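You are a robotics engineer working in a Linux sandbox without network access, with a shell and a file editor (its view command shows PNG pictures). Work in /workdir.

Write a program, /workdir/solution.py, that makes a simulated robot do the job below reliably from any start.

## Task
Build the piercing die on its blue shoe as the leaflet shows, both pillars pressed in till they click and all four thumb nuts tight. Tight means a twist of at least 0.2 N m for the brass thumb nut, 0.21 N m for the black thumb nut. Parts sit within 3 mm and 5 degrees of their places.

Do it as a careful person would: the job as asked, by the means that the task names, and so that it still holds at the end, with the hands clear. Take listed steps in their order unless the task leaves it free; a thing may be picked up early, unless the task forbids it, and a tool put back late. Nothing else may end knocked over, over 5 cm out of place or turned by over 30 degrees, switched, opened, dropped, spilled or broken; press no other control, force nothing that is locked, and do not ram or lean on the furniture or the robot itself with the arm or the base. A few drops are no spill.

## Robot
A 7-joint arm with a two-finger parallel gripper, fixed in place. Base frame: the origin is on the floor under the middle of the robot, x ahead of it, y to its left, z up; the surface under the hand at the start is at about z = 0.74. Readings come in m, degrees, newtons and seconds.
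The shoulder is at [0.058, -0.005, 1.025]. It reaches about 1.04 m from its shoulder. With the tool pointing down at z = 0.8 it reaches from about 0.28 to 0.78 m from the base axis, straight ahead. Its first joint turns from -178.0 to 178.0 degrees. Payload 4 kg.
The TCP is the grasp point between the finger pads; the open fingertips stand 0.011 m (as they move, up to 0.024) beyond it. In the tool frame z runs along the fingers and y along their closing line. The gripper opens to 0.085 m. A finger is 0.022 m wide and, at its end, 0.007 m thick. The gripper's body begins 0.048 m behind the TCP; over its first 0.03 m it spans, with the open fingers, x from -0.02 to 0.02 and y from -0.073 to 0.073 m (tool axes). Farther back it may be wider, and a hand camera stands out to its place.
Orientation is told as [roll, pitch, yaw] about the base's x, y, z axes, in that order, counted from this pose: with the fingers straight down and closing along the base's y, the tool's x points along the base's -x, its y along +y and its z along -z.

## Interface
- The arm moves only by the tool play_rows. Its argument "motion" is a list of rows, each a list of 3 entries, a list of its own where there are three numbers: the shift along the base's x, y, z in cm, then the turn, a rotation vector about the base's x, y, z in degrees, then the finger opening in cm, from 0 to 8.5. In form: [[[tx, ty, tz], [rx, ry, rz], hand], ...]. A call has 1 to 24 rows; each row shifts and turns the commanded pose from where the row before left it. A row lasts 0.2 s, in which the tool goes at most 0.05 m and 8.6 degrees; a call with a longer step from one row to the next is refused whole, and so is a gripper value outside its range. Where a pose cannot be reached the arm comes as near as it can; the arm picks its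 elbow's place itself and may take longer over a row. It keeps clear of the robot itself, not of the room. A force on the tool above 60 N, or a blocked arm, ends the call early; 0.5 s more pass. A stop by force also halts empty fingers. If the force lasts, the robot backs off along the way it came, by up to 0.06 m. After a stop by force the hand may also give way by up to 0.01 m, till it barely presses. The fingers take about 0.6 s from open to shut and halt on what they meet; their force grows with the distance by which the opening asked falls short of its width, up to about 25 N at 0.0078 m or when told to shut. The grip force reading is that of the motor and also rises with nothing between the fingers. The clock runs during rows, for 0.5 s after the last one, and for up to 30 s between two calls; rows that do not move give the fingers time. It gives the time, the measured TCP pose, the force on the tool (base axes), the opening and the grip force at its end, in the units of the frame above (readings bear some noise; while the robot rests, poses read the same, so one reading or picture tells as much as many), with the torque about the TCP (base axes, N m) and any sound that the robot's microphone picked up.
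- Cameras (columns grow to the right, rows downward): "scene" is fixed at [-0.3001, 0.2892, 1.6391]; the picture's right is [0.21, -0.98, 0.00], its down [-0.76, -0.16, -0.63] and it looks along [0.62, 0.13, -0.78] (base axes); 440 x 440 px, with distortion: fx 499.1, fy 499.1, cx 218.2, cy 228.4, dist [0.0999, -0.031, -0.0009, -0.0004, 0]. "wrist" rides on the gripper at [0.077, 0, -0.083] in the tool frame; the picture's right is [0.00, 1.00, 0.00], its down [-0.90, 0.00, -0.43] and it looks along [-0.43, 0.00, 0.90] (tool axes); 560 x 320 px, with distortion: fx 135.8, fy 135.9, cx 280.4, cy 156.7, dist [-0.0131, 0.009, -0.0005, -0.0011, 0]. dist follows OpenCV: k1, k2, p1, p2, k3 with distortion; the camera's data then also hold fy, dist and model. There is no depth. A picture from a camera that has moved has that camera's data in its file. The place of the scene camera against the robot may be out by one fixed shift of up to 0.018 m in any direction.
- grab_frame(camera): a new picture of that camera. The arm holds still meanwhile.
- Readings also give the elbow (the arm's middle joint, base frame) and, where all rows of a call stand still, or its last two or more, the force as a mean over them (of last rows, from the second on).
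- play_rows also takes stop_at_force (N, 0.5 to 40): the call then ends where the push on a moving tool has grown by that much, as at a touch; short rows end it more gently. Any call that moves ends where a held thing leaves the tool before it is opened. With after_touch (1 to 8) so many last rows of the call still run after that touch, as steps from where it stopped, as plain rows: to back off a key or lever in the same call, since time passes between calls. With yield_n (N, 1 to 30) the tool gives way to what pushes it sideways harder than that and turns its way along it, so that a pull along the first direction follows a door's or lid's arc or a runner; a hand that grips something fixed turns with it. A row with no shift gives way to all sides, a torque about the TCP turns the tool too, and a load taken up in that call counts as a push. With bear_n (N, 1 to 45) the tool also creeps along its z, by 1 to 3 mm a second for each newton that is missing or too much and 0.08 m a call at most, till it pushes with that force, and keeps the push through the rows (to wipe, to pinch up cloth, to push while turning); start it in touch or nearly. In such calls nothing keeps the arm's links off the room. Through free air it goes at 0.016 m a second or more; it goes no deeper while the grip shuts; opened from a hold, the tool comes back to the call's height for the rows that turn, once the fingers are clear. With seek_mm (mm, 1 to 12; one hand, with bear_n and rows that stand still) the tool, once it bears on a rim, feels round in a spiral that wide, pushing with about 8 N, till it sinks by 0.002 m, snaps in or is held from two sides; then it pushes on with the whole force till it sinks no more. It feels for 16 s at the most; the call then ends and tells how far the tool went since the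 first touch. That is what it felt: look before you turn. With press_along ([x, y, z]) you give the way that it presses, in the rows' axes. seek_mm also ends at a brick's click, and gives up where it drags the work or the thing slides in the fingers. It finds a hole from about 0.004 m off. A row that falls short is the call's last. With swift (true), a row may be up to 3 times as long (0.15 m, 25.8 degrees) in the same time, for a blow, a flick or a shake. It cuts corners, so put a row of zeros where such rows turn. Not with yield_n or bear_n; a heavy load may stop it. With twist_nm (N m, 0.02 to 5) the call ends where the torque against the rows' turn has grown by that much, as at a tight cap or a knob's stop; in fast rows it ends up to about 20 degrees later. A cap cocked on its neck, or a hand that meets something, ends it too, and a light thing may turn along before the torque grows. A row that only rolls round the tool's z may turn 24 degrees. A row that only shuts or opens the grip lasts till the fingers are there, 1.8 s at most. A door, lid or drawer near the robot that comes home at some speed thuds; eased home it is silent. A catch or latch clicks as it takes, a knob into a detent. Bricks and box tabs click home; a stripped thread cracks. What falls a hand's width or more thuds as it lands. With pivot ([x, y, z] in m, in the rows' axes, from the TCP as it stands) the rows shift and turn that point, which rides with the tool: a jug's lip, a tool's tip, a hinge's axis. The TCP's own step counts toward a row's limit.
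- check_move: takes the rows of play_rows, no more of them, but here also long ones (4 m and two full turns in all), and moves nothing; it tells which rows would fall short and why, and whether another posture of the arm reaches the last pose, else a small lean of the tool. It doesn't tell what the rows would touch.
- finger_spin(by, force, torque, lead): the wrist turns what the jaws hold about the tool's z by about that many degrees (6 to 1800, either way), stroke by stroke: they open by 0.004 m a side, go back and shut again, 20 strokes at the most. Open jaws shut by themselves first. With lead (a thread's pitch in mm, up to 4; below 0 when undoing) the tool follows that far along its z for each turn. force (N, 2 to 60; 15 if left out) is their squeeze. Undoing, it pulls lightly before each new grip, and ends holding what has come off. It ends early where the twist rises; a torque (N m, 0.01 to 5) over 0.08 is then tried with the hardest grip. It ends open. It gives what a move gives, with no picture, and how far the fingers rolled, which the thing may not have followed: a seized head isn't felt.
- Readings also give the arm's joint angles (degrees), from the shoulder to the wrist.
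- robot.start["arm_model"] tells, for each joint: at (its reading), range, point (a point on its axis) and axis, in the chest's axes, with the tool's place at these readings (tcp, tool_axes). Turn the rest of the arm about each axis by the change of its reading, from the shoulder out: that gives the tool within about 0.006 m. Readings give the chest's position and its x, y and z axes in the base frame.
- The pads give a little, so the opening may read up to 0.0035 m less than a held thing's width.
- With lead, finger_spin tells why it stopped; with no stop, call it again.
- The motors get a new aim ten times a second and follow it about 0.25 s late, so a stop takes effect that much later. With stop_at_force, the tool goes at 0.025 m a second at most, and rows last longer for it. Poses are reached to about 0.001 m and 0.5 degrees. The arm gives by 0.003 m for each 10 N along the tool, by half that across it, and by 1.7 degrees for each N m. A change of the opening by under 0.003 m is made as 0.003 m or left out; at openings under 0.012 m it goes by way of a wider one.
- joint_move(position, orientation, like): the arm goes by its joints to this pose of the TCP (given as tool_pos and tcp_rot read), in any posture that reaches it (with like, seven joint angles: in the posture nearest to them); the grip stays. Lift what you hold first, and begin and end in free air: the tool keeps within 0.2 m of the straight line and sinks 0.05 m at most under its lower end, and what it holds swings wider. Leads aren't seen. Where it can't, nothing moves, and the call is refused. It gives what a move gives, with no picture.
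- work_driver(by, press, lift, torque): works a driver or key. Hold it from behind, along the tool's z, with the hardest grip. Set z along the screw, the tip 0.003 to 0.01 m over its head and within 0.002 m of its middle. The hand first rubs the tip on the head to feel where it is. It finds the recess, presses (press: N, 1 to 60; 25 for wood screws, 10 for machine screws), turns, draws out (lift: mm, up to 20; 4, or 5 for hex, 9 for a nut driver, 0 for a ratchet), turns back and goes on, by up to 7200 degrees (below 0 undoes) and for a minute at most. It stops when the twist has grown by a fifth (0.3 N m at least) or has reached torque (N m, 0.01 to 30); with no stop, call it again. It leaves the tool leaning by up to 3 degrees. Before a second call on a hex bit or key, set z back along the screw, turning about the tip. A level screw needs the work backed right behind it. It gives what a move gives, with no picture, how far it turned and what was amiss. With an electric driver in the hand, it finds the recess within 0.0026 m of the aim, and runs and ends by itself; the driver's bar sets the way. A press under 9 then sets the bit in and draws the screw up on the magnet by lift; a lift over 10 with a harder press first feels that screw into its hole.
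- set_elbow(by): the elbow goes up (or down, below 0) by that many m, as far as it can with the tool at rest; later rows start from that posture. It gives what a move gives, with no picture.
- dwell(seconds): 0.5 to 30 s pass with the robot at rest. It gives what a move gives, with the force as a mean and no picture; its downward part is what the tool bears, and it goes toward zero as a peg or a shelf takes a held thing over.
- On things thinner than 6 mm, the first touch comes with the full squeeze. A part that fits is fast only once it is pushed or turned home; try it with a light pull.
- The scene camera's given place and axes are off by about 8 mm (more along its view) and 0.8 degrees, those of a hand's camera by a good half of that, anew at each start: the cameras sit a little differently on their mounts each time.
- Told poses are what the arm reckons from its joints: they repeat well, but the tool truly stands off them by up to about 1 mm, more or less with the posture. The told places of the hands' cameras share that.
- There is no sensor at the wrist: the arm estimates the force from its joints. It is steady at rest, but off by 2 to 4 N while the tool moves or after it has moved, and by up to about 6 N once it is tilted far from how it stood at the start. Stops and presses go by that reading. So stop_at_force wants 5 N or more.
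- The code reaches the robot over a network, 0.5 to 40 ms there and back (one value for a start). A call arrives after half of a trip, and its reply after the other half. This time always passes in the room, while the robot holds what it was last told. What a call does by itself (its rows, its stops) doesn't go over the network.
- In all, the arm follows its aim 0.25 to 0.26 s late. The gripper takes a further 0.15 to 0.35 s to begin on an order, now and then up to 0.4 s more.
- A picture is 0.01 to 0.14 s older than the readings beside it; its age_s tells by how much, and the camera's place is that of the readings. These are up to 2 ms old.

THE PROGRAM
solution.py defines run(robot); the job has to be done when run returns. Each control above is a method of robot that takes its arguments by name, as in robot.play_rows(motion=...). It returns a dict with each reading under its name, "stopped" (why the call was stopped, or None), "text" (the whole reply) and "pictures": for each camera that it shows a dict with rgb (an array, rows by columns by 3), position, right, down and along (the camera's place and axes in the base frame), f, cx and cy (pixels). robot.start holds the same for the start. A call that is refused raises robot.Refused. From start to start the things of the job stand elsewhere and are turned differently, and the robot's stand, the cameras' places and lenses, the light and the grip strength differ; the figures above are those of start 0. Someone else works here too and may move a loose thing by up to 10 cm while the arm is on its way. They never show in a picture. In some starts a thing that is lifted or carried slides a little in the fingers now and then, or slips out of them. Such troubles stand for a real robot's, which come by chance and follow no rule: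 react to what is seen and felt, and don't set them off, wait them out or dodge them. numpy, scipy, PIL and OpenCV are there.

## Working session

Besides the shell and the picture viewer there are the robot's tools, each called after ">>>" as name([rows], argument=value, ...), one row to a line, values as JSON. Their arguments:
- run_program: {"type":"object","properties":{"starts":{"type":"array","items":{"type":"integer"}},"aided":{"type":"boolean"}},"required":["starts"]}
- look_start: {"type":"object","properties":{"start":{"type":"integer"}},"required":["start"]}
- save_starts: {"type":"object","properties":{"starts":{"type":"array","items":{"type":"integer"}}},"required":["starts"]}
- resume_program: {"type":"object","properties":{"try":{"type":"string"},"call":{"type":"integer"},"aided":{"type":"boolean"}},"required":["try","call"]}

Start 0 reads:
time: 0.0
tool_pos: [0.4347, 0.1189, 1.0477]
tcp_rot: [0.0, 0.0, 0.0]
wrist_force: [0.0, 0.0, 0.0]
torque: [0.0, 0.0, 0.0]
width: 0.0853
grip_force: 0.1
joint angles: [-27.3, 23.2, -64.3, 91.0, 21.2, 79.2, 140.9]
elbow: [0.1981, -0.0821, 1.4138]
chest position: [0.0001, -0.0001, 1.0246]
chest axes: [[1.0, 0.0, 0.0], [0.0, 1.0, 0.0], [0.0, 0.0, 1.0]]
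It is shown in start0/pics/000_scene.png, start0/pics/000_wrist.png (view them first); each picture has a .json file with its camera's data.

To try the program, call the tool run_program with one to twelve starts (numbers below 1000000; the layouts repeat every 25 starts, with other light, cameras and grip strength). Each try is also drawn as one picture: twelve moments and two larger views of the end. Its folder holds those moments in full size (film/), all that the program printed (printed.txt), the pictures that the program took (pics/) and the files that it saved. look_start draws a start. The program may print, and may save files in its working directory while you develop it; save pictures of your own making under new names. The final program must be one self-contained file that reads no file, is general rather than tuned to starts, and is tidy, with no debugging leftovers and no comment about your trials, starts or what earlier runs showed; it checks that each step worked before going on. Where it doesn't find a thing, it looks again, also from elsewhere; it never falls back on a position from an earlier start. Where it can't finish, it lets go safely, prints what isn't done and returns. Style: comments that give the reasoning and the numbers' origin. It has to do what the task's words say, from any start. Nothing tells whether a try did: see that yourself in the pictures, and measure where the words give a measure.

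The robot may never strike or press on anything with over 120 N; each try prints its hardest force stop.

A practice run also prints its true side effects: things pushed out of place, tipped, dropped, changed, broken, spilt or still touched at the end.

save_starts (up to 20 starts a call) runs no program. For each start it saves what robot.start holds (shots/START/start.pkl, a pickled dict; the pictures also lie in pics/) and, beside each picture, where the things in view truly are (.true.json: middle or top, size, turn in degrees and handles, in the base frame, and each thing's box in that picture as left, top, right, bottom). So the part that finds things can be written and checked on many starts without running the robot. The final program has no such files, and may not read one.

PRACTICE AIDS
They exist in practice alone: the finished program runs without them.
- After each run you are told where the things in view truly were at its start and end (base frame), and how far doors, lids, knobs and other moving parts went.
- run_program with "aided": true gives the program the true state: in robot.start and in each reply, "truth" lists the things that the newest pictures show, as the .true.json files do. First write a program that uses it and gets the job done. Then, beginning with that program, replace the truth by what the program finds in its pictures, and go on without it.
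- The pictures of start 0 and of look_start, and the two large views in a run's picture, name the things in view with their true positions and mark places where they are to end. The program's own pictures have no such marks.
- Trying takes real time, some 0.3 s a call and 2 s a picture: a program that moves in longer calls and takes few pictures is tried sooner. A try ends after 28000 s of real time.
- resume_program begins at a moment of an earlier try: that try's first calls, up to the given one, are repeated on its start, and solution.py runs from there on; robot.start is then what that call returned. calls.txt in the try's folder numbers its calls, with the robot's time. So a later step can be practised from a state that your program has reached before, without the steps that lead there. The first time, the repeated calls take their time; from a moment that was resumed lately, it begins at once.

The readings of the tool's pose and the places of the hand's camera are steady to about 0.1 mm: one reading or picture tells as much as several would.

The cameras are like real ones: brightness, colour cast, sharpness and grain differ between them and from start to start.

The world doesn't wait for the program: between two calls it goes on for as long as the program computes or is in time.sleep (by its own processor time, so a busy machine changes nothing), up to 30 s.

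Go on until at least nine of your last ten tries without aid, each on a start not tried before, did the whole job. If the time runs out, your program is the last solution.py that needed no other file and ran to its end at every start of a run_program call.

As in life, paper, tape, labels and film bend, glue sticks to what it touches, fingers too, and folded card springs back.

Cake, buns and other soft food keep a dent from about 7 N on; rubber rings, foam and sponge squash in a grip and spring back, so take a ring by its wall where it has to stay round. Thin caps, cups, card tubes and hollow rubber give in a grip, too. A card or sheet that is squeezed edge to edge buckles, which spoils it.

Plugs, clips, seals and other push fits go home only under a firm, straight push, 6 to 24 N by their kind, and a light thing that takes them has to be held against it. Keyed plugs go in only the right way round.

```bash
cd /workdir; ls -laR . | head -50; cat start0/pics/*.json; nproc; free -g; python3 -V; pip list 2>/dev/null
```

```text
.:
total 16
drwxr-xr-x  4 agent agent 4096 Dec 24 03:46 .
drwxr-xr-x 22 root  root  4096 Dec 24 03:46 ..
drwxr-xr-x  2 agent agent 4096 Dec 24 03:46 pics
drwxr-xr-x  3 agent agent 4096 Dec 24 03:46 start0

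./pics:
total 8
drwxr-xr-x 2 agent agent 4096 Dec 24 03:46 .
drwxr-xr-x 4 agent agent 4096 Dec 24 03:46 ..

./start0:
total 12
drwxr-xr-x 3 agent agent 4096 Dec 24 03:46 .
drwxr-xr-x 4 agent agent 4096 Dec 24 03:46 ..
drwxr-xr-x 2 agent agent 4096 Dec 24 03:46 pics

./start0/pics:
total 604
drwxr-xr-x 2 agent agent   4096 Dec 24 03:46 .
drwxr-xr-x 3 agent agent   4096 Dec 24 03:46 ..
-rw-r--r-- 1 agent agent    278 Jan  1  1970 000_scene.json
-rw-r--r-- 1 agent agent 337610 Jan  1  1970 000_scene.png
-rw-r--r-- 1 agent agent    273 Jan  1  1970 000_wrist.json
-rw-r--r-- 1 agent agent 260723 Jan  1  1970 000_wrist.png
{"position": [-0.3001, 0.2892, 1.6391], "right": [0.2057, -0.9786, 0.0], "down": [-0.7598, -0.1597, -0.6303], "along": [0.6168, 0.1297, -0.7764], "f": 499.1, "cx": 218.2, "cy": 228.4, "fy": 499.1, "dist": [0.0999, -0.031, -0.0009, -0.0004, 0], "model": "radial", "age_s": 0.116}{"position": [0.3573, 0.1182, 1.1303], "right": [0.0008, 1.0, 0.0037], "down": [0.9028, -0.0024, 0.4301], "along": [0.4301, 0.003, -0.9028], "f": 135.8, "cx": 280.4, "cy": 156.7, "fy": 135.9, "dist": [-0.0131, 0.009, -0.0005, -0.0011, 0], "model": "radial", "age_s": 0.119}2
               total        used        free      shared  buff/cache   available
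Mem:               3           0           3           0           0           3
Swap:              0           0           0
Python 3.13.15
```

View /workdir/start0/pics/000_scene.png

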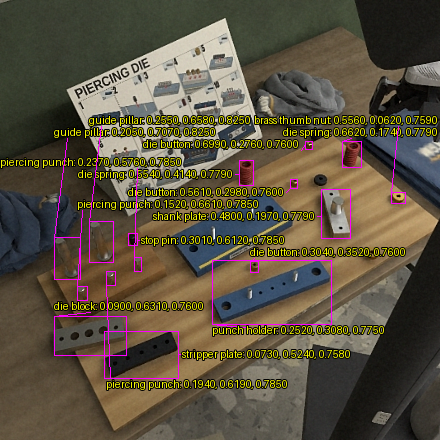

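View /workdir/start0/pics/000_wrist.png

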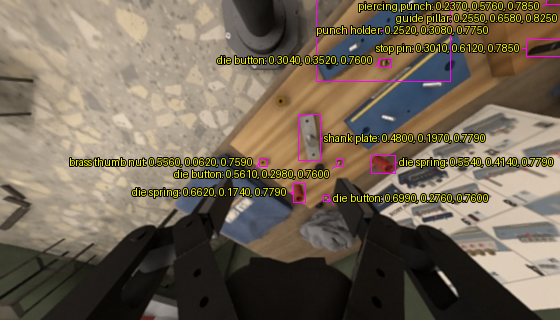

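>>> save_starts(starts=[0,1,2,3,4,5,6,7,8,9,10,11,12,13,14,15,16,17,18,19])

```text
shots/0: start.pkl, pics/000_scene.true.json, pics/000_wrist.true.json
shots/1: start.pkl, pics/000_scene.true.json, pics/000_wrist.true.json
shots/2: start.pkl, pics/000_scene.true.json, pics/000_wrist.true.json
shots/3: start.pkl, pics/000_scene.true.json, pics/000_wrist.true.json
shots/4: start.pkl, pics/000_scene.true.json, pics/000_wrist.true.json
shots/5: start.pkl, pics/000_scene.true.json, pics/000_wrist.true.json
shots/6: start.pkl, pics/000_scene.true.json, pics/000_wrist.true.json
shots/7: start.pkl, pics/000_scene.true.json, pics/000_wrist.true.json
shots/8: start.pkl, pics/000_scene.true.json, pics/000_wrist.true.json
shots/9: start.pkl, pics/000_scene.true.json, pics/000_wrist.true.json
shots/10: start.pkl, pics/000_scene.true.json, pics/000_wrist.true.json
shots/11: start.pkl, pics/000_scene.true.json, pics/000_wrist.true.json
shots/12: start.pkl, pics/000_scene.true.json, pics/000_wrist.true.json
shots/13: start.pkl, pics/000_scene.true.json, pics/000_wrist.true.json
shots/14: start.pkl, pics/000_scene.true.json, pics/000_wrist.true.json
shots/15: start.pkl, pics/000_scene.true.json, pics/000_wrist.true.json
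shots/16: start.pkl, pics/000_scene.true.json, pics/000_wrist.true.json
shots/17: start.pkl, pics/000_scene.true.json, pics/000_wrist.true.json
shots/18: start.pkl, pics/000_scene.true.json, pics/000_wrist.true.json
shots/19: start.pkl, pics/000_scene.true.json, pics/000_wrist.true.json
```

>>> look_start(start=1)

```text
time: 0.0
tool_pos: [0.0601, 0.3715, 1.0714]
tcp_rot: [0.2, 0.0, 0.2]
wrist_force: [0.0, 0.0, 0.0]
torque: [0.0, 0.0, 0.0]
width: 0.0851
grip_force: 0.0
joint angles: [89.5, 8.5, -0.4, 92.6, 0.1, 78.8, 90.3]
elbow: [0.066, 0.062, 1.4408]
chest position: [0.0002, 0.0001, 1.0249]
chest axes: [[1.0, 0.0, 0.0], [0.0, 1.0, 0.0], [0.0, 0.0, 1.0]]
pictures: runs/002_start1/pics/000_scene.png, runs/002_start1/pics/000_wrist.png
```

```bash
cd /workdir; cat shots/0/pics/000_scene.true.json; echo; cat shots/0/pics/000_wrist.true.json; python3 -c "
import pickle
d=pickle.load(open('shots/0/start.pkl','rb'))
for k,v in d.items():
    if k=='pictures':
        for c,p in v.items(): print(c,{a:(b if a!='rgb' else b.shape) for a,b in p.items()})
    else: print(k,v)
"; ls shots/0/pics; python3 -c "import cv2, numpy, scipy, PIL; print(cv2.__version__, numpy.__version__, scipy.__version__, PIL.__version__)"; python3 -c "import torch"; python3 -c "import sklearn"; python3 -c "import matplotlib"; which gcc g++ cc clang
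```

```text
{"time_s": 0.0, "things": [{"name": "die spring", "centre": [0.554, 0.414, 0.779], "size": [0.032, 0.03, 0.055], "yaw": 138.0, "tilt": 0, "foot_top_z": [0.752, 0.807], "box": [239, 160, 253, 185]}, {"name": "die spring", "centre": [0.662, 0.174, 0.779], "size": [0.032, 0.03, 0.055], "yaw": 73.0, "tilt": 0, "foot_top_z": [0.752, 0.807], "box": [342, 141, 361, 167]}, {"name": "die block", "centre": [0.09, 0.631, 0.76], "size": [0.128, 0.044, 0.016], "yaw": -66.0, "tilt": 0, "foot_top_z": [0.752, 0.768], "box": [54, 316, 126, 355]}, {"name": "stripper plate", "centre": [0.073, 0.524, 0.758], "size": [0.128, 0.036, 0.013], "yaw": -54.0, "tilt": 0, "foot_top_z": [0.752, 0.765], "box": [104, 331, 178, 378]}, {"name": "punch holder", "centre": [0.252, 0.308, 0.775], "size": [0.24, 0.046, 0.046], "yaw": -55.0, "tilt": 0, "foot_top_z": [0.752, 0.798], "box": [212, 260, 331, 324]}, {"name": "shank plate", "centre": [0.48, 0.197, 0.779], "size": [0.128, 0.036, 0.055], "yaw": 15.0, "tilt": 0, "foot_top_z": [0.752, 0.807], "box": [321, 189, 350, 238]}, {"name": "stop pin", "centre": [0.301, 0.612, 0.785], "size": [0.014, 0.014, 0.038], "yaw": -45.0, "tilt": 0, "foot_top_z": [0.766, 0.804], "box": [128, 233, 137, 245]}, {"name": "die button", "centre": [0.561, 0.298, 0.76], "size": [0.016, 0.015, 0.016], "yaw": -165.0, "tilt": 0, "foot_top_z": [0.752, 0.768], "box": [290, 179, 297, 188]}, {"name": "piercing punch", "centre": [0.152, 0.661, 0.785], "size": [0.013, 0.013, 0.066], "yaw": -45.0, "tilt": 0, "foot_top_z": [0.752, 0.818], "box": [77, 286, 87, 300]}, {"name": "die button", "centre": [0.304, 0.352, 0.76], "size": [0.016, 0.015, 0.016], "yaw": -65.0, "tilt": 0, "foot_top_z": [0.752, 0.768], "box": [250, 261, 258, 272]}, {"name": "piercing punch", "centre": [0.194,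 0.619, 0.785], "size": [0.013, 0.013, 0.066], "yaw": -45.0, "tilt": 0, "foot_top_z": [0.752, 0.818], "box": [106, 271, 115, 285]}, {"name": "die button", "centre": [0.699, 0.276, 0.76], "size": [0.016, 0.015, 0.016], "yaw": 59.0, "tilt": 0, "foot_top_z": [0.752, 0.768], "box": [305, 141, 312, 149]}, {"name": "piercing punch", "centre": [0.237, 0.576, 0.785], "size": [0.013, 0.013, 0.066], "yaw": -45.0, "tilt": 0, "foot_top_z": [0.752, 0.818], "box": [134, 257, 141, 271]}, {"name": "guide pillar", "centre": [0.205, 0.707, 0.825], "size": [0.03, 0.029, 0.123], "yaw": -45.0, "tilt": 0, "foot_top_z": [0.764, 0.887], "box": [54, 237, 80, 279]}, {"name": "guide pillar", "centre": [0.255, 0.658, 0.825], "size": [0.03, 0.029, 0.123], "yaw": -45.0, "tilt": 0, "foot_top_z": [0.764, 0.887], "box": [89, 221, 113, 262]}, {"name": "brass thumb nut", "centre": [0.556, 0.062, 0.759], "size": [0.026, 0.025, 0.014], "yaw": 163.0, "tilt": 0, "foot_top_z": [0.752, 0.766], "box": [391, 192, 405, 203]}]}
{"time_s": 0.0, "things": [{"name": "die spring", "centre": [0.554, 0.414, 0.779], "size": [0.032, 0.03, 0.055], "yaw": 138.0, "tilt": 0, "foot_top_z": [0.752, 0.807], "box": [371, 155, 395, 173]}, {"name": "die spring", "centre": [0.662, 0.174, 0.779], "size": [0.032, 0.03, 0.055], "yaw": 73.0, "tilt": 0, "foot_top_z": [0.752, 0.807], "box": [293, 183, 305, 202]}, {"name": "die block", "centre": [0.09, 0.631, 0.76], "size": [0.128, 0.044, 0.016], "yaw": -66.0, "tilt": 0, "foot_top_z": [0.752, 0.768]}, {"name": "stripper plate", "centre": [0.073, 0.524, 0.758], "size": [0.128, 0.036, 0.013], "yaw": -54.0, "tilt": 0, "foot_top_z": [0.752, 0.765]}, {"name": "punch holder", "centre": [0.252, 0.308, 0.775], "size": [0.24, 0.046, 0.046], "yaw": -55.0, "tilt": 0, "foot_top_z": [0.752, 0.798], "box":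 [316, -24, 450, 81]}, {"name": "shank plate", "centre": [0.48, 0.197, 0.779], "size": [0.128, 0.036, 0.055], "yaw": 15.0, "tilt": 0, "foot_top_z": [0.752, 0.807], "box": [298, 114, 320, 160]}, {"name": "stop pin", "centre": [0.301, 0.612, 0.785], "size": [0.014, 0.014, 0.038], "yaw": -45.0, "tilt": 0, "foot_top_z": [0.766, 0.804], "box": [526, 39, 567, 56]}, {"name": "die button", "centre": [0.561, 0.298, 0.76], "size": [0.016, 0.015, 0.016], "yaw": -165.0, "tilt": 0, "foot_top_z": [0.752, 0.768], "box": [336, 159, 343, 166]}, {"name": "piercing punch", "centre": [0.152, 0.661, 0.785], "size": [0.013, 0.013, 0.066], "yaw": -45.0, "tilt": 0, "foot_top_z": [0.752, 0.818]}, {"name": "die button", "centre": [0.304, 0.352, 0.76], "size": [0.016, 0.015, 0.016], "yaw": -65.0, "tilt": 0, "foot_top_z": [0.752, 0.768], "box": [379, 58, 391, 67]}, {"name": "piercing punch", "centre": [0.194, 0.619, 0.785], "size": [0.013, 0.013, 0.066], "yaw": -45.0, "tilt": 0, "foot_top_z": [0.752, 0.818]}, {"name": "die button", "centre": [0.699, 0.276, 0.76], "size": [0.016, 0.015, 0.016], "yaw": 59.0, "tilt": 0, "foot_top_z": [0.752, 0.768], "box": [323, 195, 329, 201]}, {"name": "piercing punch", "centre": [0.237, 0.576, 0.785], "size": [0.013, 0.013, 0.066], "yaw": -45.0, "tilt": 0, "foot_top_z": [0.752, 0.818], "box": [546, -34, 626, 4]}, {"name": "guide pillar", "centre": [0.205, 0.707, 0.825], "size": [0.03, 0.029, 0.123], "yaw": -45.0, "tilt": 0, "foot_top_z": [0.764, 0.887]}, {"name": "guide pillar", "centre": [0.255, 0.658, 0.825], "size": [0.03, 0.029, 0.123], "yaw": -45.0, "tilt": 0, "foot_top_z": [0.764, 0.887], "box": [585, -18, 658, 22]}, {"name": "brass thumb nut", "centre": [0.556, 0.062, 0.759], "size": [0.026, 0.025, 0.014], "yaw": 163.0, "tilt": 0, "foot_top_z": [0.752, 0.766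], "box": [259, 158, 267, 166]}]}stopped None
text time: 0.0
tool_pos: [0.4347, 0.1189, 1.0477]
tcp_rot: [0.0, 0.0, 0.0]
wrist_force: [0.0, 0.0, 0.0]
torque: [0.0, 0.0, 0.0]
width: 0.0853
grip_force: 0.1
joint angles: [-27.3, 23.2, -64.3, 91.0, 21.2, 79.2, 140.9]
elbow: [0.1981, -0.0821, 1.4138]
chest position: [0.0001, -0.0001, 1.0246]
chest axes: [[1.0, 0.0, 0.0], [0.0, 1.0, 0.0], [0.0, 0.0, 1.0]]
time 0.0
tool_pos [0.4347, 0.1189, 1.0477]
tcp_rot [0.0, 0.0, 0.0]
wrist_force [0.0, 0.0, 0.0]
torque [0.0, 0.0, 0.0]
width 0.0853
grip_force 0.1
joint angles [-27.3, 23.2, -64.3, 91.0, 21.2, 79.2, 140.9]
elbow [0.1981, -0.0821, 1.4138]
chest position [0.0001, -0.0001, 1.0246]
chest axes [[1.0, 0.0, 0.0], [0.0, 1.0, 0.0], [0.0, 0.0, 1.0]]
scene {'position': array([-0.3001,  0.2892,  1.6391]), 'right': array([ 0.2057, -0.9786,  0.    ]), 'down': array([-0.7598, -0.1597, -0.6303]), 'along': array([ 0.6168,  0.1297, -0.7764]), 'f': 499.1, 'cx': 218.2, 'cy': 228.4, 'fy': 499.1, 'dist': array([ 0.0999, -0.031 , -0.0009, -0.0004,  0.    ]), 'model': 'radial', 'age_s': 0.116, 'rgb': (440, 440, 3)}
wrist {'position': array([0.3573, 0.1182, 1.1303]), 'right': array([8.0e-04, 1.0e+00, 3.7e-03]), 'down': array([ 0.9028, -0.0024,  0.4301]), 'along': array([ 0.4301,  0.003 , -0.9028]), 'f': 135.8, 'cx': 280.4, 'cy': 156.7, 'fy': 135.9, 'dist': array([-0.0131,  0.009 , -0.0005, -0.0011,  0.    ]), 'model': 'radial', 'age_s': 0.119, 'rgb': (320, 560, 3)}
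arm_model {'at': [-27.31, 23.2, -64.25, 90.99, 21.18, 79.17, 140.87], 'range': [[-175.0, 175.0], [-126.0, 126.0], [-175.0, 175.0], [2.0, 145.0], [-175.0, 175.0], [-117.0, 117.0], [-175.0, 175.0]], 'point': [[0.06, 0.0, -0.1284], [0.0575, -0.0048, 0.0], [0.1283, -0.0485, 0.1934], [0.1985, -0.0816, 0.389], [0.3539, 0.0525, 0.3523], [0.4344, 0.1184, 0.3325], [0.4345, 0.1186, 0.165]], 'axis': [[0.0, 0.0, 1.0], [0.4588, 0.8886, 0.0], [-0.3501, 0.1808, -0.9191], [-0.5363, 0.7658, 0.3549], [-0.7618, -0.6202, 0.187], [-0.6314, 0.7755, -0.0001], [-0.0008, -0.0006, 1.0]], 'slides': [False, False, False, False, False, False, False], 'tcp': [0.4346, 0.1187, 0.023], 'tool_axes': [[-1.0, -0.0004, -0.0008], [-0.0004, 1.0, 0.0006], [0.0008, 0.0006, -1.0]]}
000_scene.json
000_scene.png
000_scene.true.json
000_wrist.json
000_wrist.png
000_wrist.true.json
4.12.0 2.3.5 1.16.1 12.3.0Traceback (most recent call last):
  File "<string>", line 1, in <module>
    import torch
ModuleNotFoundError: No module named 'torch'
Traceback (most recent call last):
  File "<string>", line 1, in <module>
    import sklearn
ModuleNotFoundError: No module named 'sklearn'
Traceback (most recent call last):
  File "<string>", line 1, in <module>
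    import matplotlib
ModuleNotFoundError: No module named 'matplotlib'
which: no gcc in (/usr/local/sbin:/usr/local/bin:/usr/sbin:/usr/bin:/sbin:/bin)
which: no g++ in (/usr/local/sbin:/usr/local/bin:/usr/sbin:/usr/bin:/sbin:/bin)
which: no cc in (/usr/local/sbin:/usr/local/bin:/usr/sbin:/usr/bin:/sbin:/bin)
which: no clang in (/usr/local/sbin:/usr/local/bin:/usr/sbin:/usr/bin:/sbin:/bin)
```

View /workdir/runs/002_start1/pics/000_scene.png

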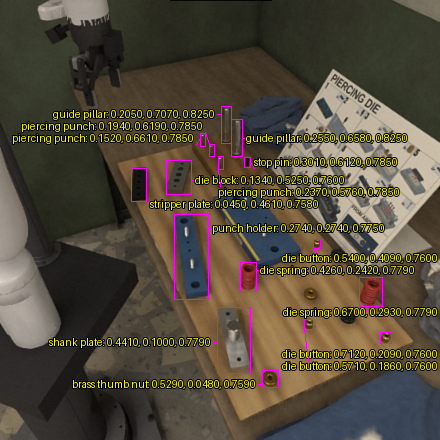

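View /workdir/runs/002_start1/pics/000_wrist.png

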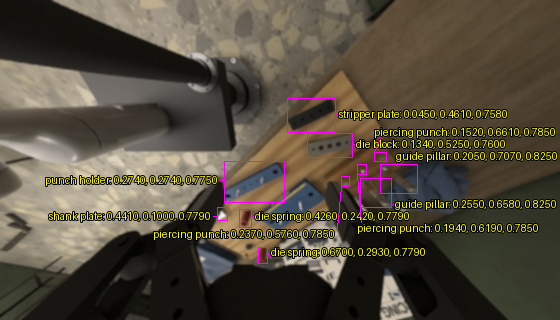

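```bash
cd /workdir; mkdir -p tmp; cat > tmp/a.py <<'E'
import pickle, json, numpy as np, cv2
ims=[]
for s in range(20):
    d=pickle.load(open(f'shots/{s}/start.pkl','rb'))
    p=d['pictures']['scene']
    ims.append(p['rgb'][:,:,::-1])
    print(s,d['tool_pos'],d['tcp_rot'],p['position'],p['f'],p['rgb'].shape,d['pictures']['wrist']['f'],d['pictures']['wrist']['rgb'].shape, d['chest position'], d['joint angles'])
for k in range(0,20,12):
    L=ims[k:k+12]
    while len(L)<12: L.append(L[0]*0)
    cv2.imwrite(f'tmp/mont{k}.png',np.vstack([np.hstack(L[i*4:i*4+4]) for i in range(3)]))
cv2.imwrite('tmp/s0.png',cv2.resize(ims[0],None,fx=3,fy=3,interpolation=cv2.INTER_CUBIC))
for s in range(20):
    T={}
    for c in ['scene','wrist']:
        for t in json.load(open(f'shots/{s}/pics/000_{c}.true.json'))['things']:
            T[(t['name'],tuple(t['centre']))]=t
    print('---',s)
    print('; '.join(f"{k[0]} {k[1]} {t['yaw']}" for k,t in sorted(T.items())))
E
python3 tmp/a.py
```

```text
0 [0.4347, 0.1189, 1.0477] [0.0, 0.0, 0.0] [-0.3001  0.2892  1.6391] 499.1 (440, 440, 3) 135.8 (320, 560, 3) [0.0001, -0.0001, 1.0246] [-27.3, 23.2, -64.3, 91.0, 21.2, 79.2, 140.9]
1 [0.0601, 0.3715, 1.0714] [0.2, 0.0, 0.2] [ 0.5668 -0.3205  1.5088] 437.2 (440, 440, 3) 135.8 (320, 560, 3) [0.0002, 0.0001, 1.0249] [89.5, 8.5, -0.4, 92.6, 0.1, 78.8, 90.3]
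2 [0.1517, 0.4403, 1.0019] [0.0, 0.0, 0.0] [ 0.3595 -0.2447  1.5894] 413.4 (440, 440, 3) 135.8 (320, 560, 3) [0.0002, -0.0001, 1.0249] [76.0, 21.5, -3.0, 88.1, 1.2, 70.4, 100.8]
3 [0.4413, 0.1285, 1.0736] [0.0, 0.0, 0.0] [-0.0214 -0.6515  1.3336] 457.3 (440, 440, 3) 135.8 (320, 560, 3) [0.0002, 0.0001, 1.0248] [-25.0, 24.0, -65.1, 85.4, 21.8, 84.4, 139.7]
4 [0.5197, -0.0911, 1.0338] [0.0, -0.1, 0.1] [ 0.121  -0.7183  1.4945] 440.6 (440, 440, 3) 135.8 (320, 560, 3) [-0.0001, -0.0001, 1.0248] [17.4, 26.3, 45.6, 81.5, -18.8, 79.9, -151.6]
5 [0.2752, -0.3681, 1.0737] [0.0, 0.0, 0.0] [-0.1018 -0.7211  1.3938] 438.1 (440, 440, 3) 135.8 (320, 560, 3) [-0.0, -0.0001, 1.0248] [-59.8, 15.9, 0.1, 82.5, 0.0, 81.5, -120.1]
6 [0.4746, -0.2725, 1.0172] [-0.1, 0.0, 0.0] [0.2154 0.6415 1.3861] 501.7 (440, 440, 3) 135.8 (320, 560, 3) [-0.0, 0.0001, 1.0249] [-17.5, 27.8, 26.1, 77.4, -12.1, 77.4, -136.4]
7 [0.2125, 0.4077, 1.0619] [0.0, 0.0, 0.1] [ 0.6633 -0.1576  1.5874] 392.3 (440, 440, 3) 135.8 (320, 560, 3) [-0.0001, 0.0, 1.0247] [67.4, 17.5, -2.6, 82.5, 0.8, 80.0, 110.0]
8 [0.4277, -0.335, 1.0753] [0.0, 0.0, 0.1] [-1.300e-03 -6.839e-01  1.345e+00] 466.8 (440, 440, 3) 135.8 (320, 560, 3) [0.0002, -0.0, 1.0249] [-33.0, 26.0, 16.2, 68.0, -7.0, 86.9, -131.9]
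9 [0.505, -0.2002, 1.0093] [0.0, 0.0, 0.1] [-0.0836 -0.6047  1.4532] 412.5 (440, 440, 3) 135.8 (320, 560, 3) [-0.0, 0.0002, 1.0248] [-2.9, 28.2, 34.7, 80.3, -16.0, 76.5, -141.8]
10 [0.3512, 0.296, 0.9995] [-0.1, 0.0, 0.0] [ 0.0363 -0.5911  1.3831] 522.5 (440, 440, 3) 135.8 (320, 560, 3) [0.0, 0.0001, 1.025] [43.3, 17.2, -2.8, 94.8, 1.0, 68.0, 133.7]
11 [0.4038, 0.1566, 1.0221] [-0.1, 0.0, 0.2] [ 0.0482 -0.6536  1.3682] 465.3 (440, 440, 3) 135.8 (320, 560, 3) [0.0001, -0.0, 1.0247] [-11.8, 16.5, -46.6, 97.3, 12.7, 71.7, 142.5]
12 [0.3, 0.3484, 1.0436] [0.0, 0.0, 0.0] [ 0.6676 -0.2537  1.4725] 419.6 (440, 440, 3) 135.8 (320, 560, 3) [0.0001, -0.0001, 1.0248] [53.6, 16.3, -2.3, 87.6, 0.7, 76.1, 124.1]
13 [0.4602, 0.0028, 1.0243] [0.0, -0.1, 0.0] [-0.2915  0.6707  1.8973] 593.8 (440, 440, 3) 135.8 (320, 560, 3) [-0.0001, -0.0001, 1.0246] [126.5, -42.2, 86.3, 96.1, 42.2, 87.9, 136.6]
14 [0.0044, 0.3762, 1.0843] [0.0, 0.0, -0.1] [ 0.6183 -0.3228  1.4381] 411.5 (440, 440, 3) 135.8 (320, 560, 3) [-0.0, -0.0001, 1.0247] [98.1, 9.5, -0.1, 88.9, 0.0, 81.6, 81.7]
15 [0.3573, 0.2895, 1.0483] [0.0, 0.0, -0.1] [-0.2785  0.7794  1.3583] 436.5 (440, 440, 3) 135.8 (320, 560, 3) [-0.0001, 0.0, 1.0249] [41.1, 15.1, -4.0, 88.4, 1.1, 76.5, 134.7]
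16 [0.2036, 0.3165, 1.1015] [0.1, 0.0, 0.0] [ 0.398  -0.3289  1.4396] 460.3 (440, 440, 3) 135.8 (320, 560, 3) [0.0001, 0.0, 1.0248] [65.1, 4.8, -0.3, 91.3, 0.0, 83.9, 114.6]
17 [0.32, 0.3476, 1.0796] [-0.1, 0.0, 0.0] [ 0.5088 -0.4903  1.3717] 429.3 (440, 440, 3) 135.8 (320, 560, 3) [0.0001, 0.0001, 1.025] [52.3, 16.9, -1.0, 80.1, 0.3, 83.1, 126.7]
18 [0.036, 0.3752, 1.0642] [0.1, 0.1, -0.1] [ 0.6391 -0.1871  1.5604] 400.2 (440, 440, 3) 135.8 (320, 560, 3) [-0.0001, -0.0, 1.0247] [93.0, 9.3, -0.4, 92.9, -0.1, 77.7, 86.5]
19 [0.1958, 0.4148, 1.0514] [-0.1, 0.1, 0.1] [ 0.5488 -0.1707  1.619 ] 414.8 (440, 440, 3) 135.8 (320, 560, 3) [-0.0001, 0.0002, 1.0247] [70.7, 18.0, -1.3, 83.8, 0.4, 78.3, 108.0]
--- 0
brass thumb nut (0.556, 0.062, 0.759) 163.0; die block (0.09, 0.631, 0.76) -66.0; die button (0.304, 0.352, 0.76) -65.0; die button (0.561, 0.298, 0.76) -165.0; die button (0.699, 0.276, 0.76) 59.0; die spring (0.554, 0.414, 0.779) 138.0; die spring (0.662, 0.174, 0.779) 73.0; guide pillar (0.205, 0.707, 0.825) -45.0; guide pillar (0.255, 0.658, 0.825) -45.0; piercing punch (0.152, 0.661, 0.785) -45.0; piercing punch (0.194, 0.619, 0.785) -45.0; piercing punch (0.237, 0.576, 0.785) -45.0; punch holder (0.252, 0.308, 0.775) -55.0; shank plate (0.48, 0.197, 0.779) 15.0; stop pin (0.301, 0.612, 0.785) -45.0; stripper plate (0.073, 0.524, 0.758) -54.0
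--- 1
brass thumb nut (0.529, 0.048, 0.759) 93.0; die block (0.134, 0.525, 0.76) -77.0; die button (0.54, 0.409, 0.76) -73.0; die button (0.571, 0.186, 0.76) 168.0; die button (0.712, 0.209, 0.76) -10.0; die spring (0.426, 0.242, 0.779) -126.0; die spring (0.67, 0.293, 0.779) -33.0; guide pillar (0.205, 0.707, 0.825) -45.0; guide pillar (0.255, 0.658, 0.825) -45.0; piercing punch (0.152, 0.661, 0.785) -45.0; piercing punch (0.194, 0.619, 0.785) -45.0; piercing punch (0.237, 0.576, 0.785) -45.0; punch holder (0.274, 0.274, 0.775) 121.0; shank plate (0.441, 0.1, 0.779) 121.0; stop pin (0.301, 0.612, 0.785) -45.0; stripper plate (0.045, 0.461, 0.758) -64.0
--- 2
brass thumb nut (0.658, 0.389, 0.759) 153.0; die block (0.165, 0.491, 0.76) 4.0; die button (0.347, 0.25, 0.76) -167.0; die button (0.467, 0.116, 0.76) -127.0; die button (0.678, 0.344, 0.76) 1.0; die spring (0.583, 0.143, 0.779) 48.0; die spring (0.813, 0.314, 0.755) -50.0; guide pillar (0.311, 0.672, 0.825) -45.0; guide pillar (0.361, 0.622, 0.825) -45.0; piercing punch (0.258, 0.626, 0.785) -45.0; piercing punch (0.301, 0.583, 0.785) -45.0; piercing punch (0.343, 0.541, 0.785) -45.0; punch holder (0.411, 0.315, 0.775) 134.0; shank plate (0.569, 0.067, 0.779) -45.0; stop pin (0.407, 0.576, 0.785) -45.0; stripper plate (0.203, 0.669, 0.755) 67.0
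--- 3
brass thumb nut (0.305, -0.243, 0.759) 9.0; die block (0.347, 0.221, 0.76) -164.0; die button (0.352, -0.227, 0.76) -72.0; die button (0.611, -0.087, 0.76) 102.0; die button (0.648, -0.163, 0.76) 127.0; die spring (0.501, -0.261, 0.779) -37.0; die spring (0.609, -0.225, 0.779) 43.0; guide pillar (0.595, 0.185, 0.825) -90.0; guide pillar (0.595, 0.255, 0.825) -90.0; piercing punch (0.525, 0.14, 0.785) -90.0; piercing punch (0.525, 0.2, 0.785) -90.0; piercing punch (0.525, 0.26, 0.785) -90.0; punch holder (0.355, -0.08, 0.775) -90.0; shank plate (0.35, -0.355, 0.779) -90.0; stop pin (0.595, 0.12, 0.785) -90.0; stripper plate (0.329, 0.131, 0.758) -4.0
--- 4
brass thumb nut (0.281, -0.421, 0.759) -69.0; die block (0.369, 0.084, 0.76) 84.0; die button (0.458, -0.366, 0.76) -127.0; die button (0.512, -0.282, 0.76) -13.0; die button (0.545, -0.401, 0.76) -45.0; die spring (0.627, -0.247, 0.779) 17.0; die spring (0.628, -0.123, 0.779) 90.0; guide pillar (0.595, 0.135, 0.825) -90.0; guide pillar (0.595, 0.205, 0.825) -90.0; piercing punch (0.525, 0.09, 0.785) -90.0; piercing punch (0.525, 0.15, 0.785) -90.0; piercing punch (0.525, 0.21, 0.785) -90.0; punch holder (0.385, -0.2, 0.775) 75.0; shank plate (0.35, -0.405, 0.779) -90.0; stop pin (0.595, 0.07, 0.785) -90.0; stripper plate (0.33, 0.221, 0.758) -160.0
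--- 5
brass thumb nut (0.629, -0.31, 0.759) -112.0; die block (0.408, 0.087, 0.76) -2.0; die button (0.464, -0.372, 0.76) -126.0; die button (0.586, -0.446, 0.76) 126.0; die button (0.667, -0.372, 0.748) 87.0; die spring (0.367, -0.294, 0.779) -71.0; die spring (0.571, -0.398, 0.779) -76.0; guide pillar (0.595, 0.135, 0.825) -90.0; guide pillar (0.595, 0.205, 0.825) -90.0; piercing punch (0.525, 0.09, 0.785) -90.0; piercing punch (0.525, 0.15, 0.785) -90.0; piercing punch (0.525, 0.21, 0.785) -90.0; punch holder (0.348, -0.14, 0.775) 87.0; shank plate (0.35, -0.405, 0.779) -90.0; stop pin (0.595, 0.07, 0.785) -90.0; stripper plate (0.369, 0.2, 0.758) -91.0
--- 6
brass thumb nut (0.301, -0.236, 0.759) 9.0; die block (0.463, 0.085, 0.76) 80.0; die button (0.365, -0.447, 0.76) 37.0; die button (0.518, -0.381, 0.76) -143.0; die button (0.613, -0.193, 0.76) -41.0; die spring (0.464, -0.49, 0.779) -124.0; die spring (0.689, -0.408, 0.755) 89.0; guide pillar (0.595, 0.135, 0.825) -90.0; guide pillar (0.595, 0.205, 0.825) -90.0; piercing punch (0.525, 0.09, 0.785) -90.0; piercing punch (0.525, 0.15, 0.785) -90.0; piercing punch (0.525, 0.21, 0.785) -90.0; punch holder (0.355, -0.083, 0.775) -76.0; shank plate (0.291, -0.403, 0.779) -85.0; stop pin (0.595, 0.07, 0.785) -90.0; stripper plate (0.521, 0.268, 0.758) -165.0
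--- 7
brass thumb nut (0.45, 0.204, 0.759) 156.0; die block (0.059, 0.601, 0.76) 74.0; die button (0.272, 0.464, 0.76) -19.0; die button (0.438, 0.315, 0.76) 167.0; die button (0.524, 0.265, 0.76) 32.0; die spring (0.585, 0.418, 0.779) -97.0; die spring (0.768, 0.288, 0.779) 156.0; guide pillar (0.24, 0.742, 0.825) -45.0; guide pillar (0.29, 0.693, 0.825) -45.0; piercing punch (0.187, 0.696, 0.785) -45.0; piercing punch (0.23, 0.654, 0.785) -45.0; piercing punch (0.272, 0.612, 0.785) -45.0; punch holder (0.308, 0.336, 0.775) -45.0; shank plate (0.523, 0.099, 0.779) 138.0; stop pin (0.336, 0.647, 0.785) -45.0; stripper plate (0.117, 0.444, 0.758) -63.0
--- 8
brass thumb nut (0.459, 0.127, 0.759) 129.0; die block (0.347, 0.25, 0.76) 175.0; die button (0.413, -0.079, 0.76) -90.0; die button (0.528, -0.224, 0.76) -175.0; die button (0.664, -0.332, 0.748) 90.0; die spring (0.559, -0.28, 0.779) 19.0; die spring (0.641, -0.232, 0.779) -3.0; guide pillar (0.595, 0.235, 0.825) -90.0; guide pillar (0.595, 0.305, 0.825) -90.0; piercing punch (0.525, 0.19, 0.785) -90.0; piercing punch (0.525, 0.25, 0.785) -90.0; piercing punch (0.525, 0.31, 0.785) -90.0; punch holder (0.332, 0.061, 0.775) 94.0; shank plate (0.384, -0.317, 0.779) 100.0; stop pin (0.595, 0.17, 0.785) -90.0; stripper plate (0.44, 0.367, 0.758) 5.0
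--- 9
brass thumb nut (0.497, -0.478, 0.759) 110.0; die block (0.431, 0.072, 0.76) 17.0; die button (0.398, -0.497, 0.76) -27.0; die button (0.402, -0.331, 0.76) -165.0; die button (0.495, -0.437, 0.76) 106.0; die spring (0.565, -0.477, 0.779) -22.0; die spring (0.64, -0.141, 0.779) -76.0; guide pillar (0.595, 0.135, 0.825) -90.0; guide pillar (0.595, 0.205, 0.825) -90.0; piercing punch (0.525, 0.09, 0.785) -90.0; piercing punch (0.525, 0.15, 0.785) -90.0; piercing punch (0.525, 0.21, 0.785) -90.0; punch holder (0.355, -0.13, 0.775) -90.0; shank plate (0.397, -0.412, 0.779) -26.0; stop pin (0.595, 0.07, 0.785) -90.0; stripper plate (0.324, 0.184, 0.758) -146.0
--- 10
brass thumb nut (0.589, -0.104, 0.759) -153.0; die block (0.423, 0.288, 0.76) 96.0; die button (0.468, -0.105, 0.76) 103.0; die button (0.496, -0.302, 0.76) -45.0; die button (0.624, 0.135, 0.76) 28.0; die spring (0.369, -0.242, 0.779) 110.0; die spring (0.537, -0.179, 0.779) 116.0; guide pillar (0.595, 0.335, 0.825) -90.0; guide pillar (0.595, 0.405, 0.825) -90.0; piercing punch (0.525, 0.29, 0.785) -90.0; piercing punch (0.525, 0.35, 0.785) -90.0; piercing punch (0.525, 0.41, 0.785) -90.0; punch holder (0.355, 0.07, 0.775) -90.0; shank plate (0.329, -0.14, 0.779) 85.0; stop pin (0.595, 0.27, 0.785) -90.0; stripper plate (0.342, 0.448, 0.758) -7.0
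--- 11
brass thumb nut (0.661, -0.281, 0.75) -111.0; die block (0.423, 0.422, 0.76) 174.0; die button (0.301, -0.234, 0.76) 83.0; die button (0.434, -0.072, 0.76) 151.0; die button (0.619, 0.115, 0.76) 100.0; die spring (0.428, -0.124, 0.779) 90.0; die spring (0.535, -0.193, 0.779) -67.0; guide pillar (0.595, 0.335, 0.825) -90.0; guide pillar (0.595, 0.405, 0.825) -90.0; piercing punch (0.525, 0.29, 0.785) -90.0; piercing punch (0.525, 0.35, 0.785) -90.0; piercing punch (0.525, 0.41, 0.785) -90.0; punch holder (0.367, 0.091, 0.775) -93.0; shank plate (0.424, -0.283, 0.779) 5.0; stop pin (0.595, 0.27, 0.785) -90.0; stripper plate (0.308, 0.329, 0.758) 85.0
--- 12
brass thumb nut (0.167, 0.375, 0.759) -79.0; die block (0.173, 0.59, 0.76) -45.0; die button (0.457, 0.173, 0.76) 32.0; die button (0.526, 0.164, 0.76) 134.0; die button (0.592, 0.313, 0.76) -83.0; die spring (0.584, 0.385, 0.779) 179.0; die spring (0.73, 0.269, 0.779) -10.0; guide pillar (0.24, 0.742, 0.825) -45.0; guide pillar (0.29, 0.693, 0.825) -45.0; piercing punch (0.187, 0.697, 0.785) -45.0; piercing punch (0.23, 0.654, 0.785) -45.0; piercing punch (0.272, 0.612, 0.785) -45.0; punch holder (0.313, 0.296, 0.775) -66.0; shank plate (0.537, 0.077, 0.779) -127.0; stop pin (0.336, 0.647, 0.785) -45.0; stripper plate (0.059, 0.563, 0.758) 119.0
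--- 13
brass thumb nut (0.699, 0.211, 0.759) 108.0; die block (0.12, 0.53, 0.76) 96.0; die button (0.376, 0.184, 0.76) -8.0; die button (0.482, 0.473, 0.76) -54.0; die button (0.724, 0.257, 0.76) 0.0; die spring (0.54, 0.228, 0.779) -123.0; die spring (0.566, 0.382, 0.779) -135.0; guide pillar (0.24, 0.672, 0.825) -45.0; guide pillar (0.29, 0.622, 0.825) -45.0; piercing punch (0.187, 0.626, 0.785) -45.0; piercing punch (0.23, 0.583, 0.785) -45.0; piercing punch (0.272, 0.541, 0.785) -45.0; punch holder (0.291, 0.307, 0.775) -68.0; shank plate (0.493, 0.045, 0.779) -51.0; stop pin (0.336, 0.576, 0.785) -45.0; stripper plate (0.094, 0.407, 0.758) -44.0
--- 14
brass thumb nut (0.655, 0.255, 0.759) -169.0; die block (0.164, 0.45, 0.76) -140.0; die button (0.438, 0.075, 0.76) -12.0; die button (0.499, 0.418, 0.76) 1.0; die button (0.624, 0.229, 0.76) -145.0; die spring (0.576, 0.305, 0.779) 132.0; die spring (0.716, 0.232, 0.779) 90.0; guide pillar (0.24, 0.672, 0.825) -45.0; guide pillar (0.29, 0.622, 0.825) -45.0; piercing punch (0.187, 0.626, 0.785) -45.0; piercing punch (0.23, 0.583, 0.785) -45.0; piercing punch (0.272, 0.541, 0.785) -45.0; punch holder (0.308, 0.265, 0.775) -45.0; shank plate (0.541, 0.118, 0.779) 24.0; stop pin (0.336, 0.576, 0.785) -45.0; stripper plate (0.032, 0.51, 0.758) -153.0
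--- 15
brass thumb nut (0.46, 0.087, 0.759) 159.0; die block (0.194, 0.583, 0.76) -66.0; die button (0.251, 0.313, 0.76) 130.0; die button (0.395, 0.173, 0.76) 162.0; die button (0.744, 0.28, 0.76) -31.0; die spring (0.529, 0.231, 0.779) 143.0; die spring (0.712, 0.247, 0.779) -42.0; guide pillar (0.24, 0.742, 0.825) -45.0; guide pillar (0.29, 0.693, 0.825) -45.0; piercing punch (0.187, 0.696, 0.785) -45.0; piercing punch (0.23, 0.654, 0.785) -45.0; piercing punch (0.272, 0.612, 0.785) -45.0; punch holder (0.33, 0.346, 0.775) -61.0; shank plate (0.535, 0.137, 0.779) -51.0; stop pin (0.336, 0.647, 0.785) -45.0; stripper plate (0.141, 0.499, 0.758) 127.0
--- 16
brass thumb nut (0.425, 0.135, 0.759) -177.0; die block (0.129, 0.629, 0.76) -66.0; die button (0.405, 0.316, 0.76) 54.0; die button (0.452, 0.279, 0.76) -168.0; die button (0.569, 0.312, 0.76) 53.0; die spring (0.564, 0.447, 0.779) 162.0; die spring (0.614, 0.204, 0.779) 1.0; guide pillar (0.276, 0.707, 0.825) -45.0; guide pillar (0.325, 0.658, 0.825) -45.0; piercing punch (0.223, 0.661, 0.785) -45.0; piercing punch (0.265, 0.619, 0.785) -45.0; piercing punch (0.308, 0.576, 0.785) -45.0; punch holder (0.343, 0.301, 0.775) -45.0; shank plate (0.573, 0.071, 0.779) 48.0; stop pin (0.371, 0.612, 0.785) -45.0; stripper plate (0.196, 0.486, 0.758) -153.0
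--- 17
brass thumb nut (0.754, 0.247, 0.759) -91.0; die block (0.279, 0.484, 0.76) -45.0; die button (0.571, 0.139, 0.76) -112.0; die button (0.672, -0.028, 0.76) -150.0; die button (0.831, 0.187, 0.76) 161.0; die spring (0.48, 0.254, 0.779) -24.0; die spring (0.537, 0.199, 0.779) 41.0; guide pillar (0.346, 0.636, 0.825) -45.0; guide pillar (0.396, 0.587, 0.825) -45.0; piercing punch (0.293, 0.59, 0.785) -45.0; piercing punch (0.336, 0.548, 0.785) -45.0; piercing punch (0.378, 0.506, 0.785) -45.0; punch holder (0.409, 0.176, 0.775) -56.0; shank plate (0.608, 0.099, 0.779) 45.0; stop pin (0.442, 0.541, 0.785) -45.0; stripper plate (0.19, 0.428, 0.758) 44.0
--- 18
brass thumb nut (0.503, 0.429, 0.759) -165.0; die block (0.194, 0.386, 0.76) 35.0; die button (0.469, 0.161, 0.76) 122.0; die button (0.554, 0.255, 0.76) -36.0; die button (0.586, 0.037, 0.76) -128.0; die spring (0.55, 0.199, 0.779) -36.0; die spring (0.648, 0.188, 0.779) -45.0; guide pillar (0.24, 0.672, 0.825) -45.0; guide pillar (0.29, 0.622, 0.825) -45.0; piercing punch (0.187, 0.626, 0.785) -45.0; piercing punch (0.23, 0.583, 0.785) -45.0; piercing punch (0.272, 0.541, 0.785) -45.0; punch holder (0.345, 0.25, 0.775) 119.0; shank plate (0.499, 0.067, 0.779) -45.0; stop pin (0.336, 0.576, 0.785) -45.0; stripper plate (0.064, 0.493, 0.758) 177.0
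--- 19
brass thumb nut (0.502, 0.488, 0.759) 114.0; die block (0.226, 0.417, 0.76) 35.0; die button (0.462, 0.154, 0.76) 106.0; die button (0.615, 0.051, 0.76) 129.0; die button (0.666, 0.385, 0.76) 145.0; die spring (0.525, 0.146, 0.779) 84.0; die spring (0.596, 0.243, 0.779) -44.0; guide pillar (0.276, 0.707, 0.825) -45.0; guide pillar (0.325, 0.658, 0.825) -45.0; piercing punch (0.223, 0.661, 0.785) -45.0; piercing punch (0.265, 0.619, 0.785) -45.0; piercing punch (0.308, 0.576, 0.785) -45.0; punch holder (0.413, 0.291, 0.775) -53.0; shank plate (0.716, 0.182, 0.779) 53.0; stop pin (0.371, 0.612, 0.785) -45.0; stripper plate (0.143, 0.627, 0.758) -4.0
```

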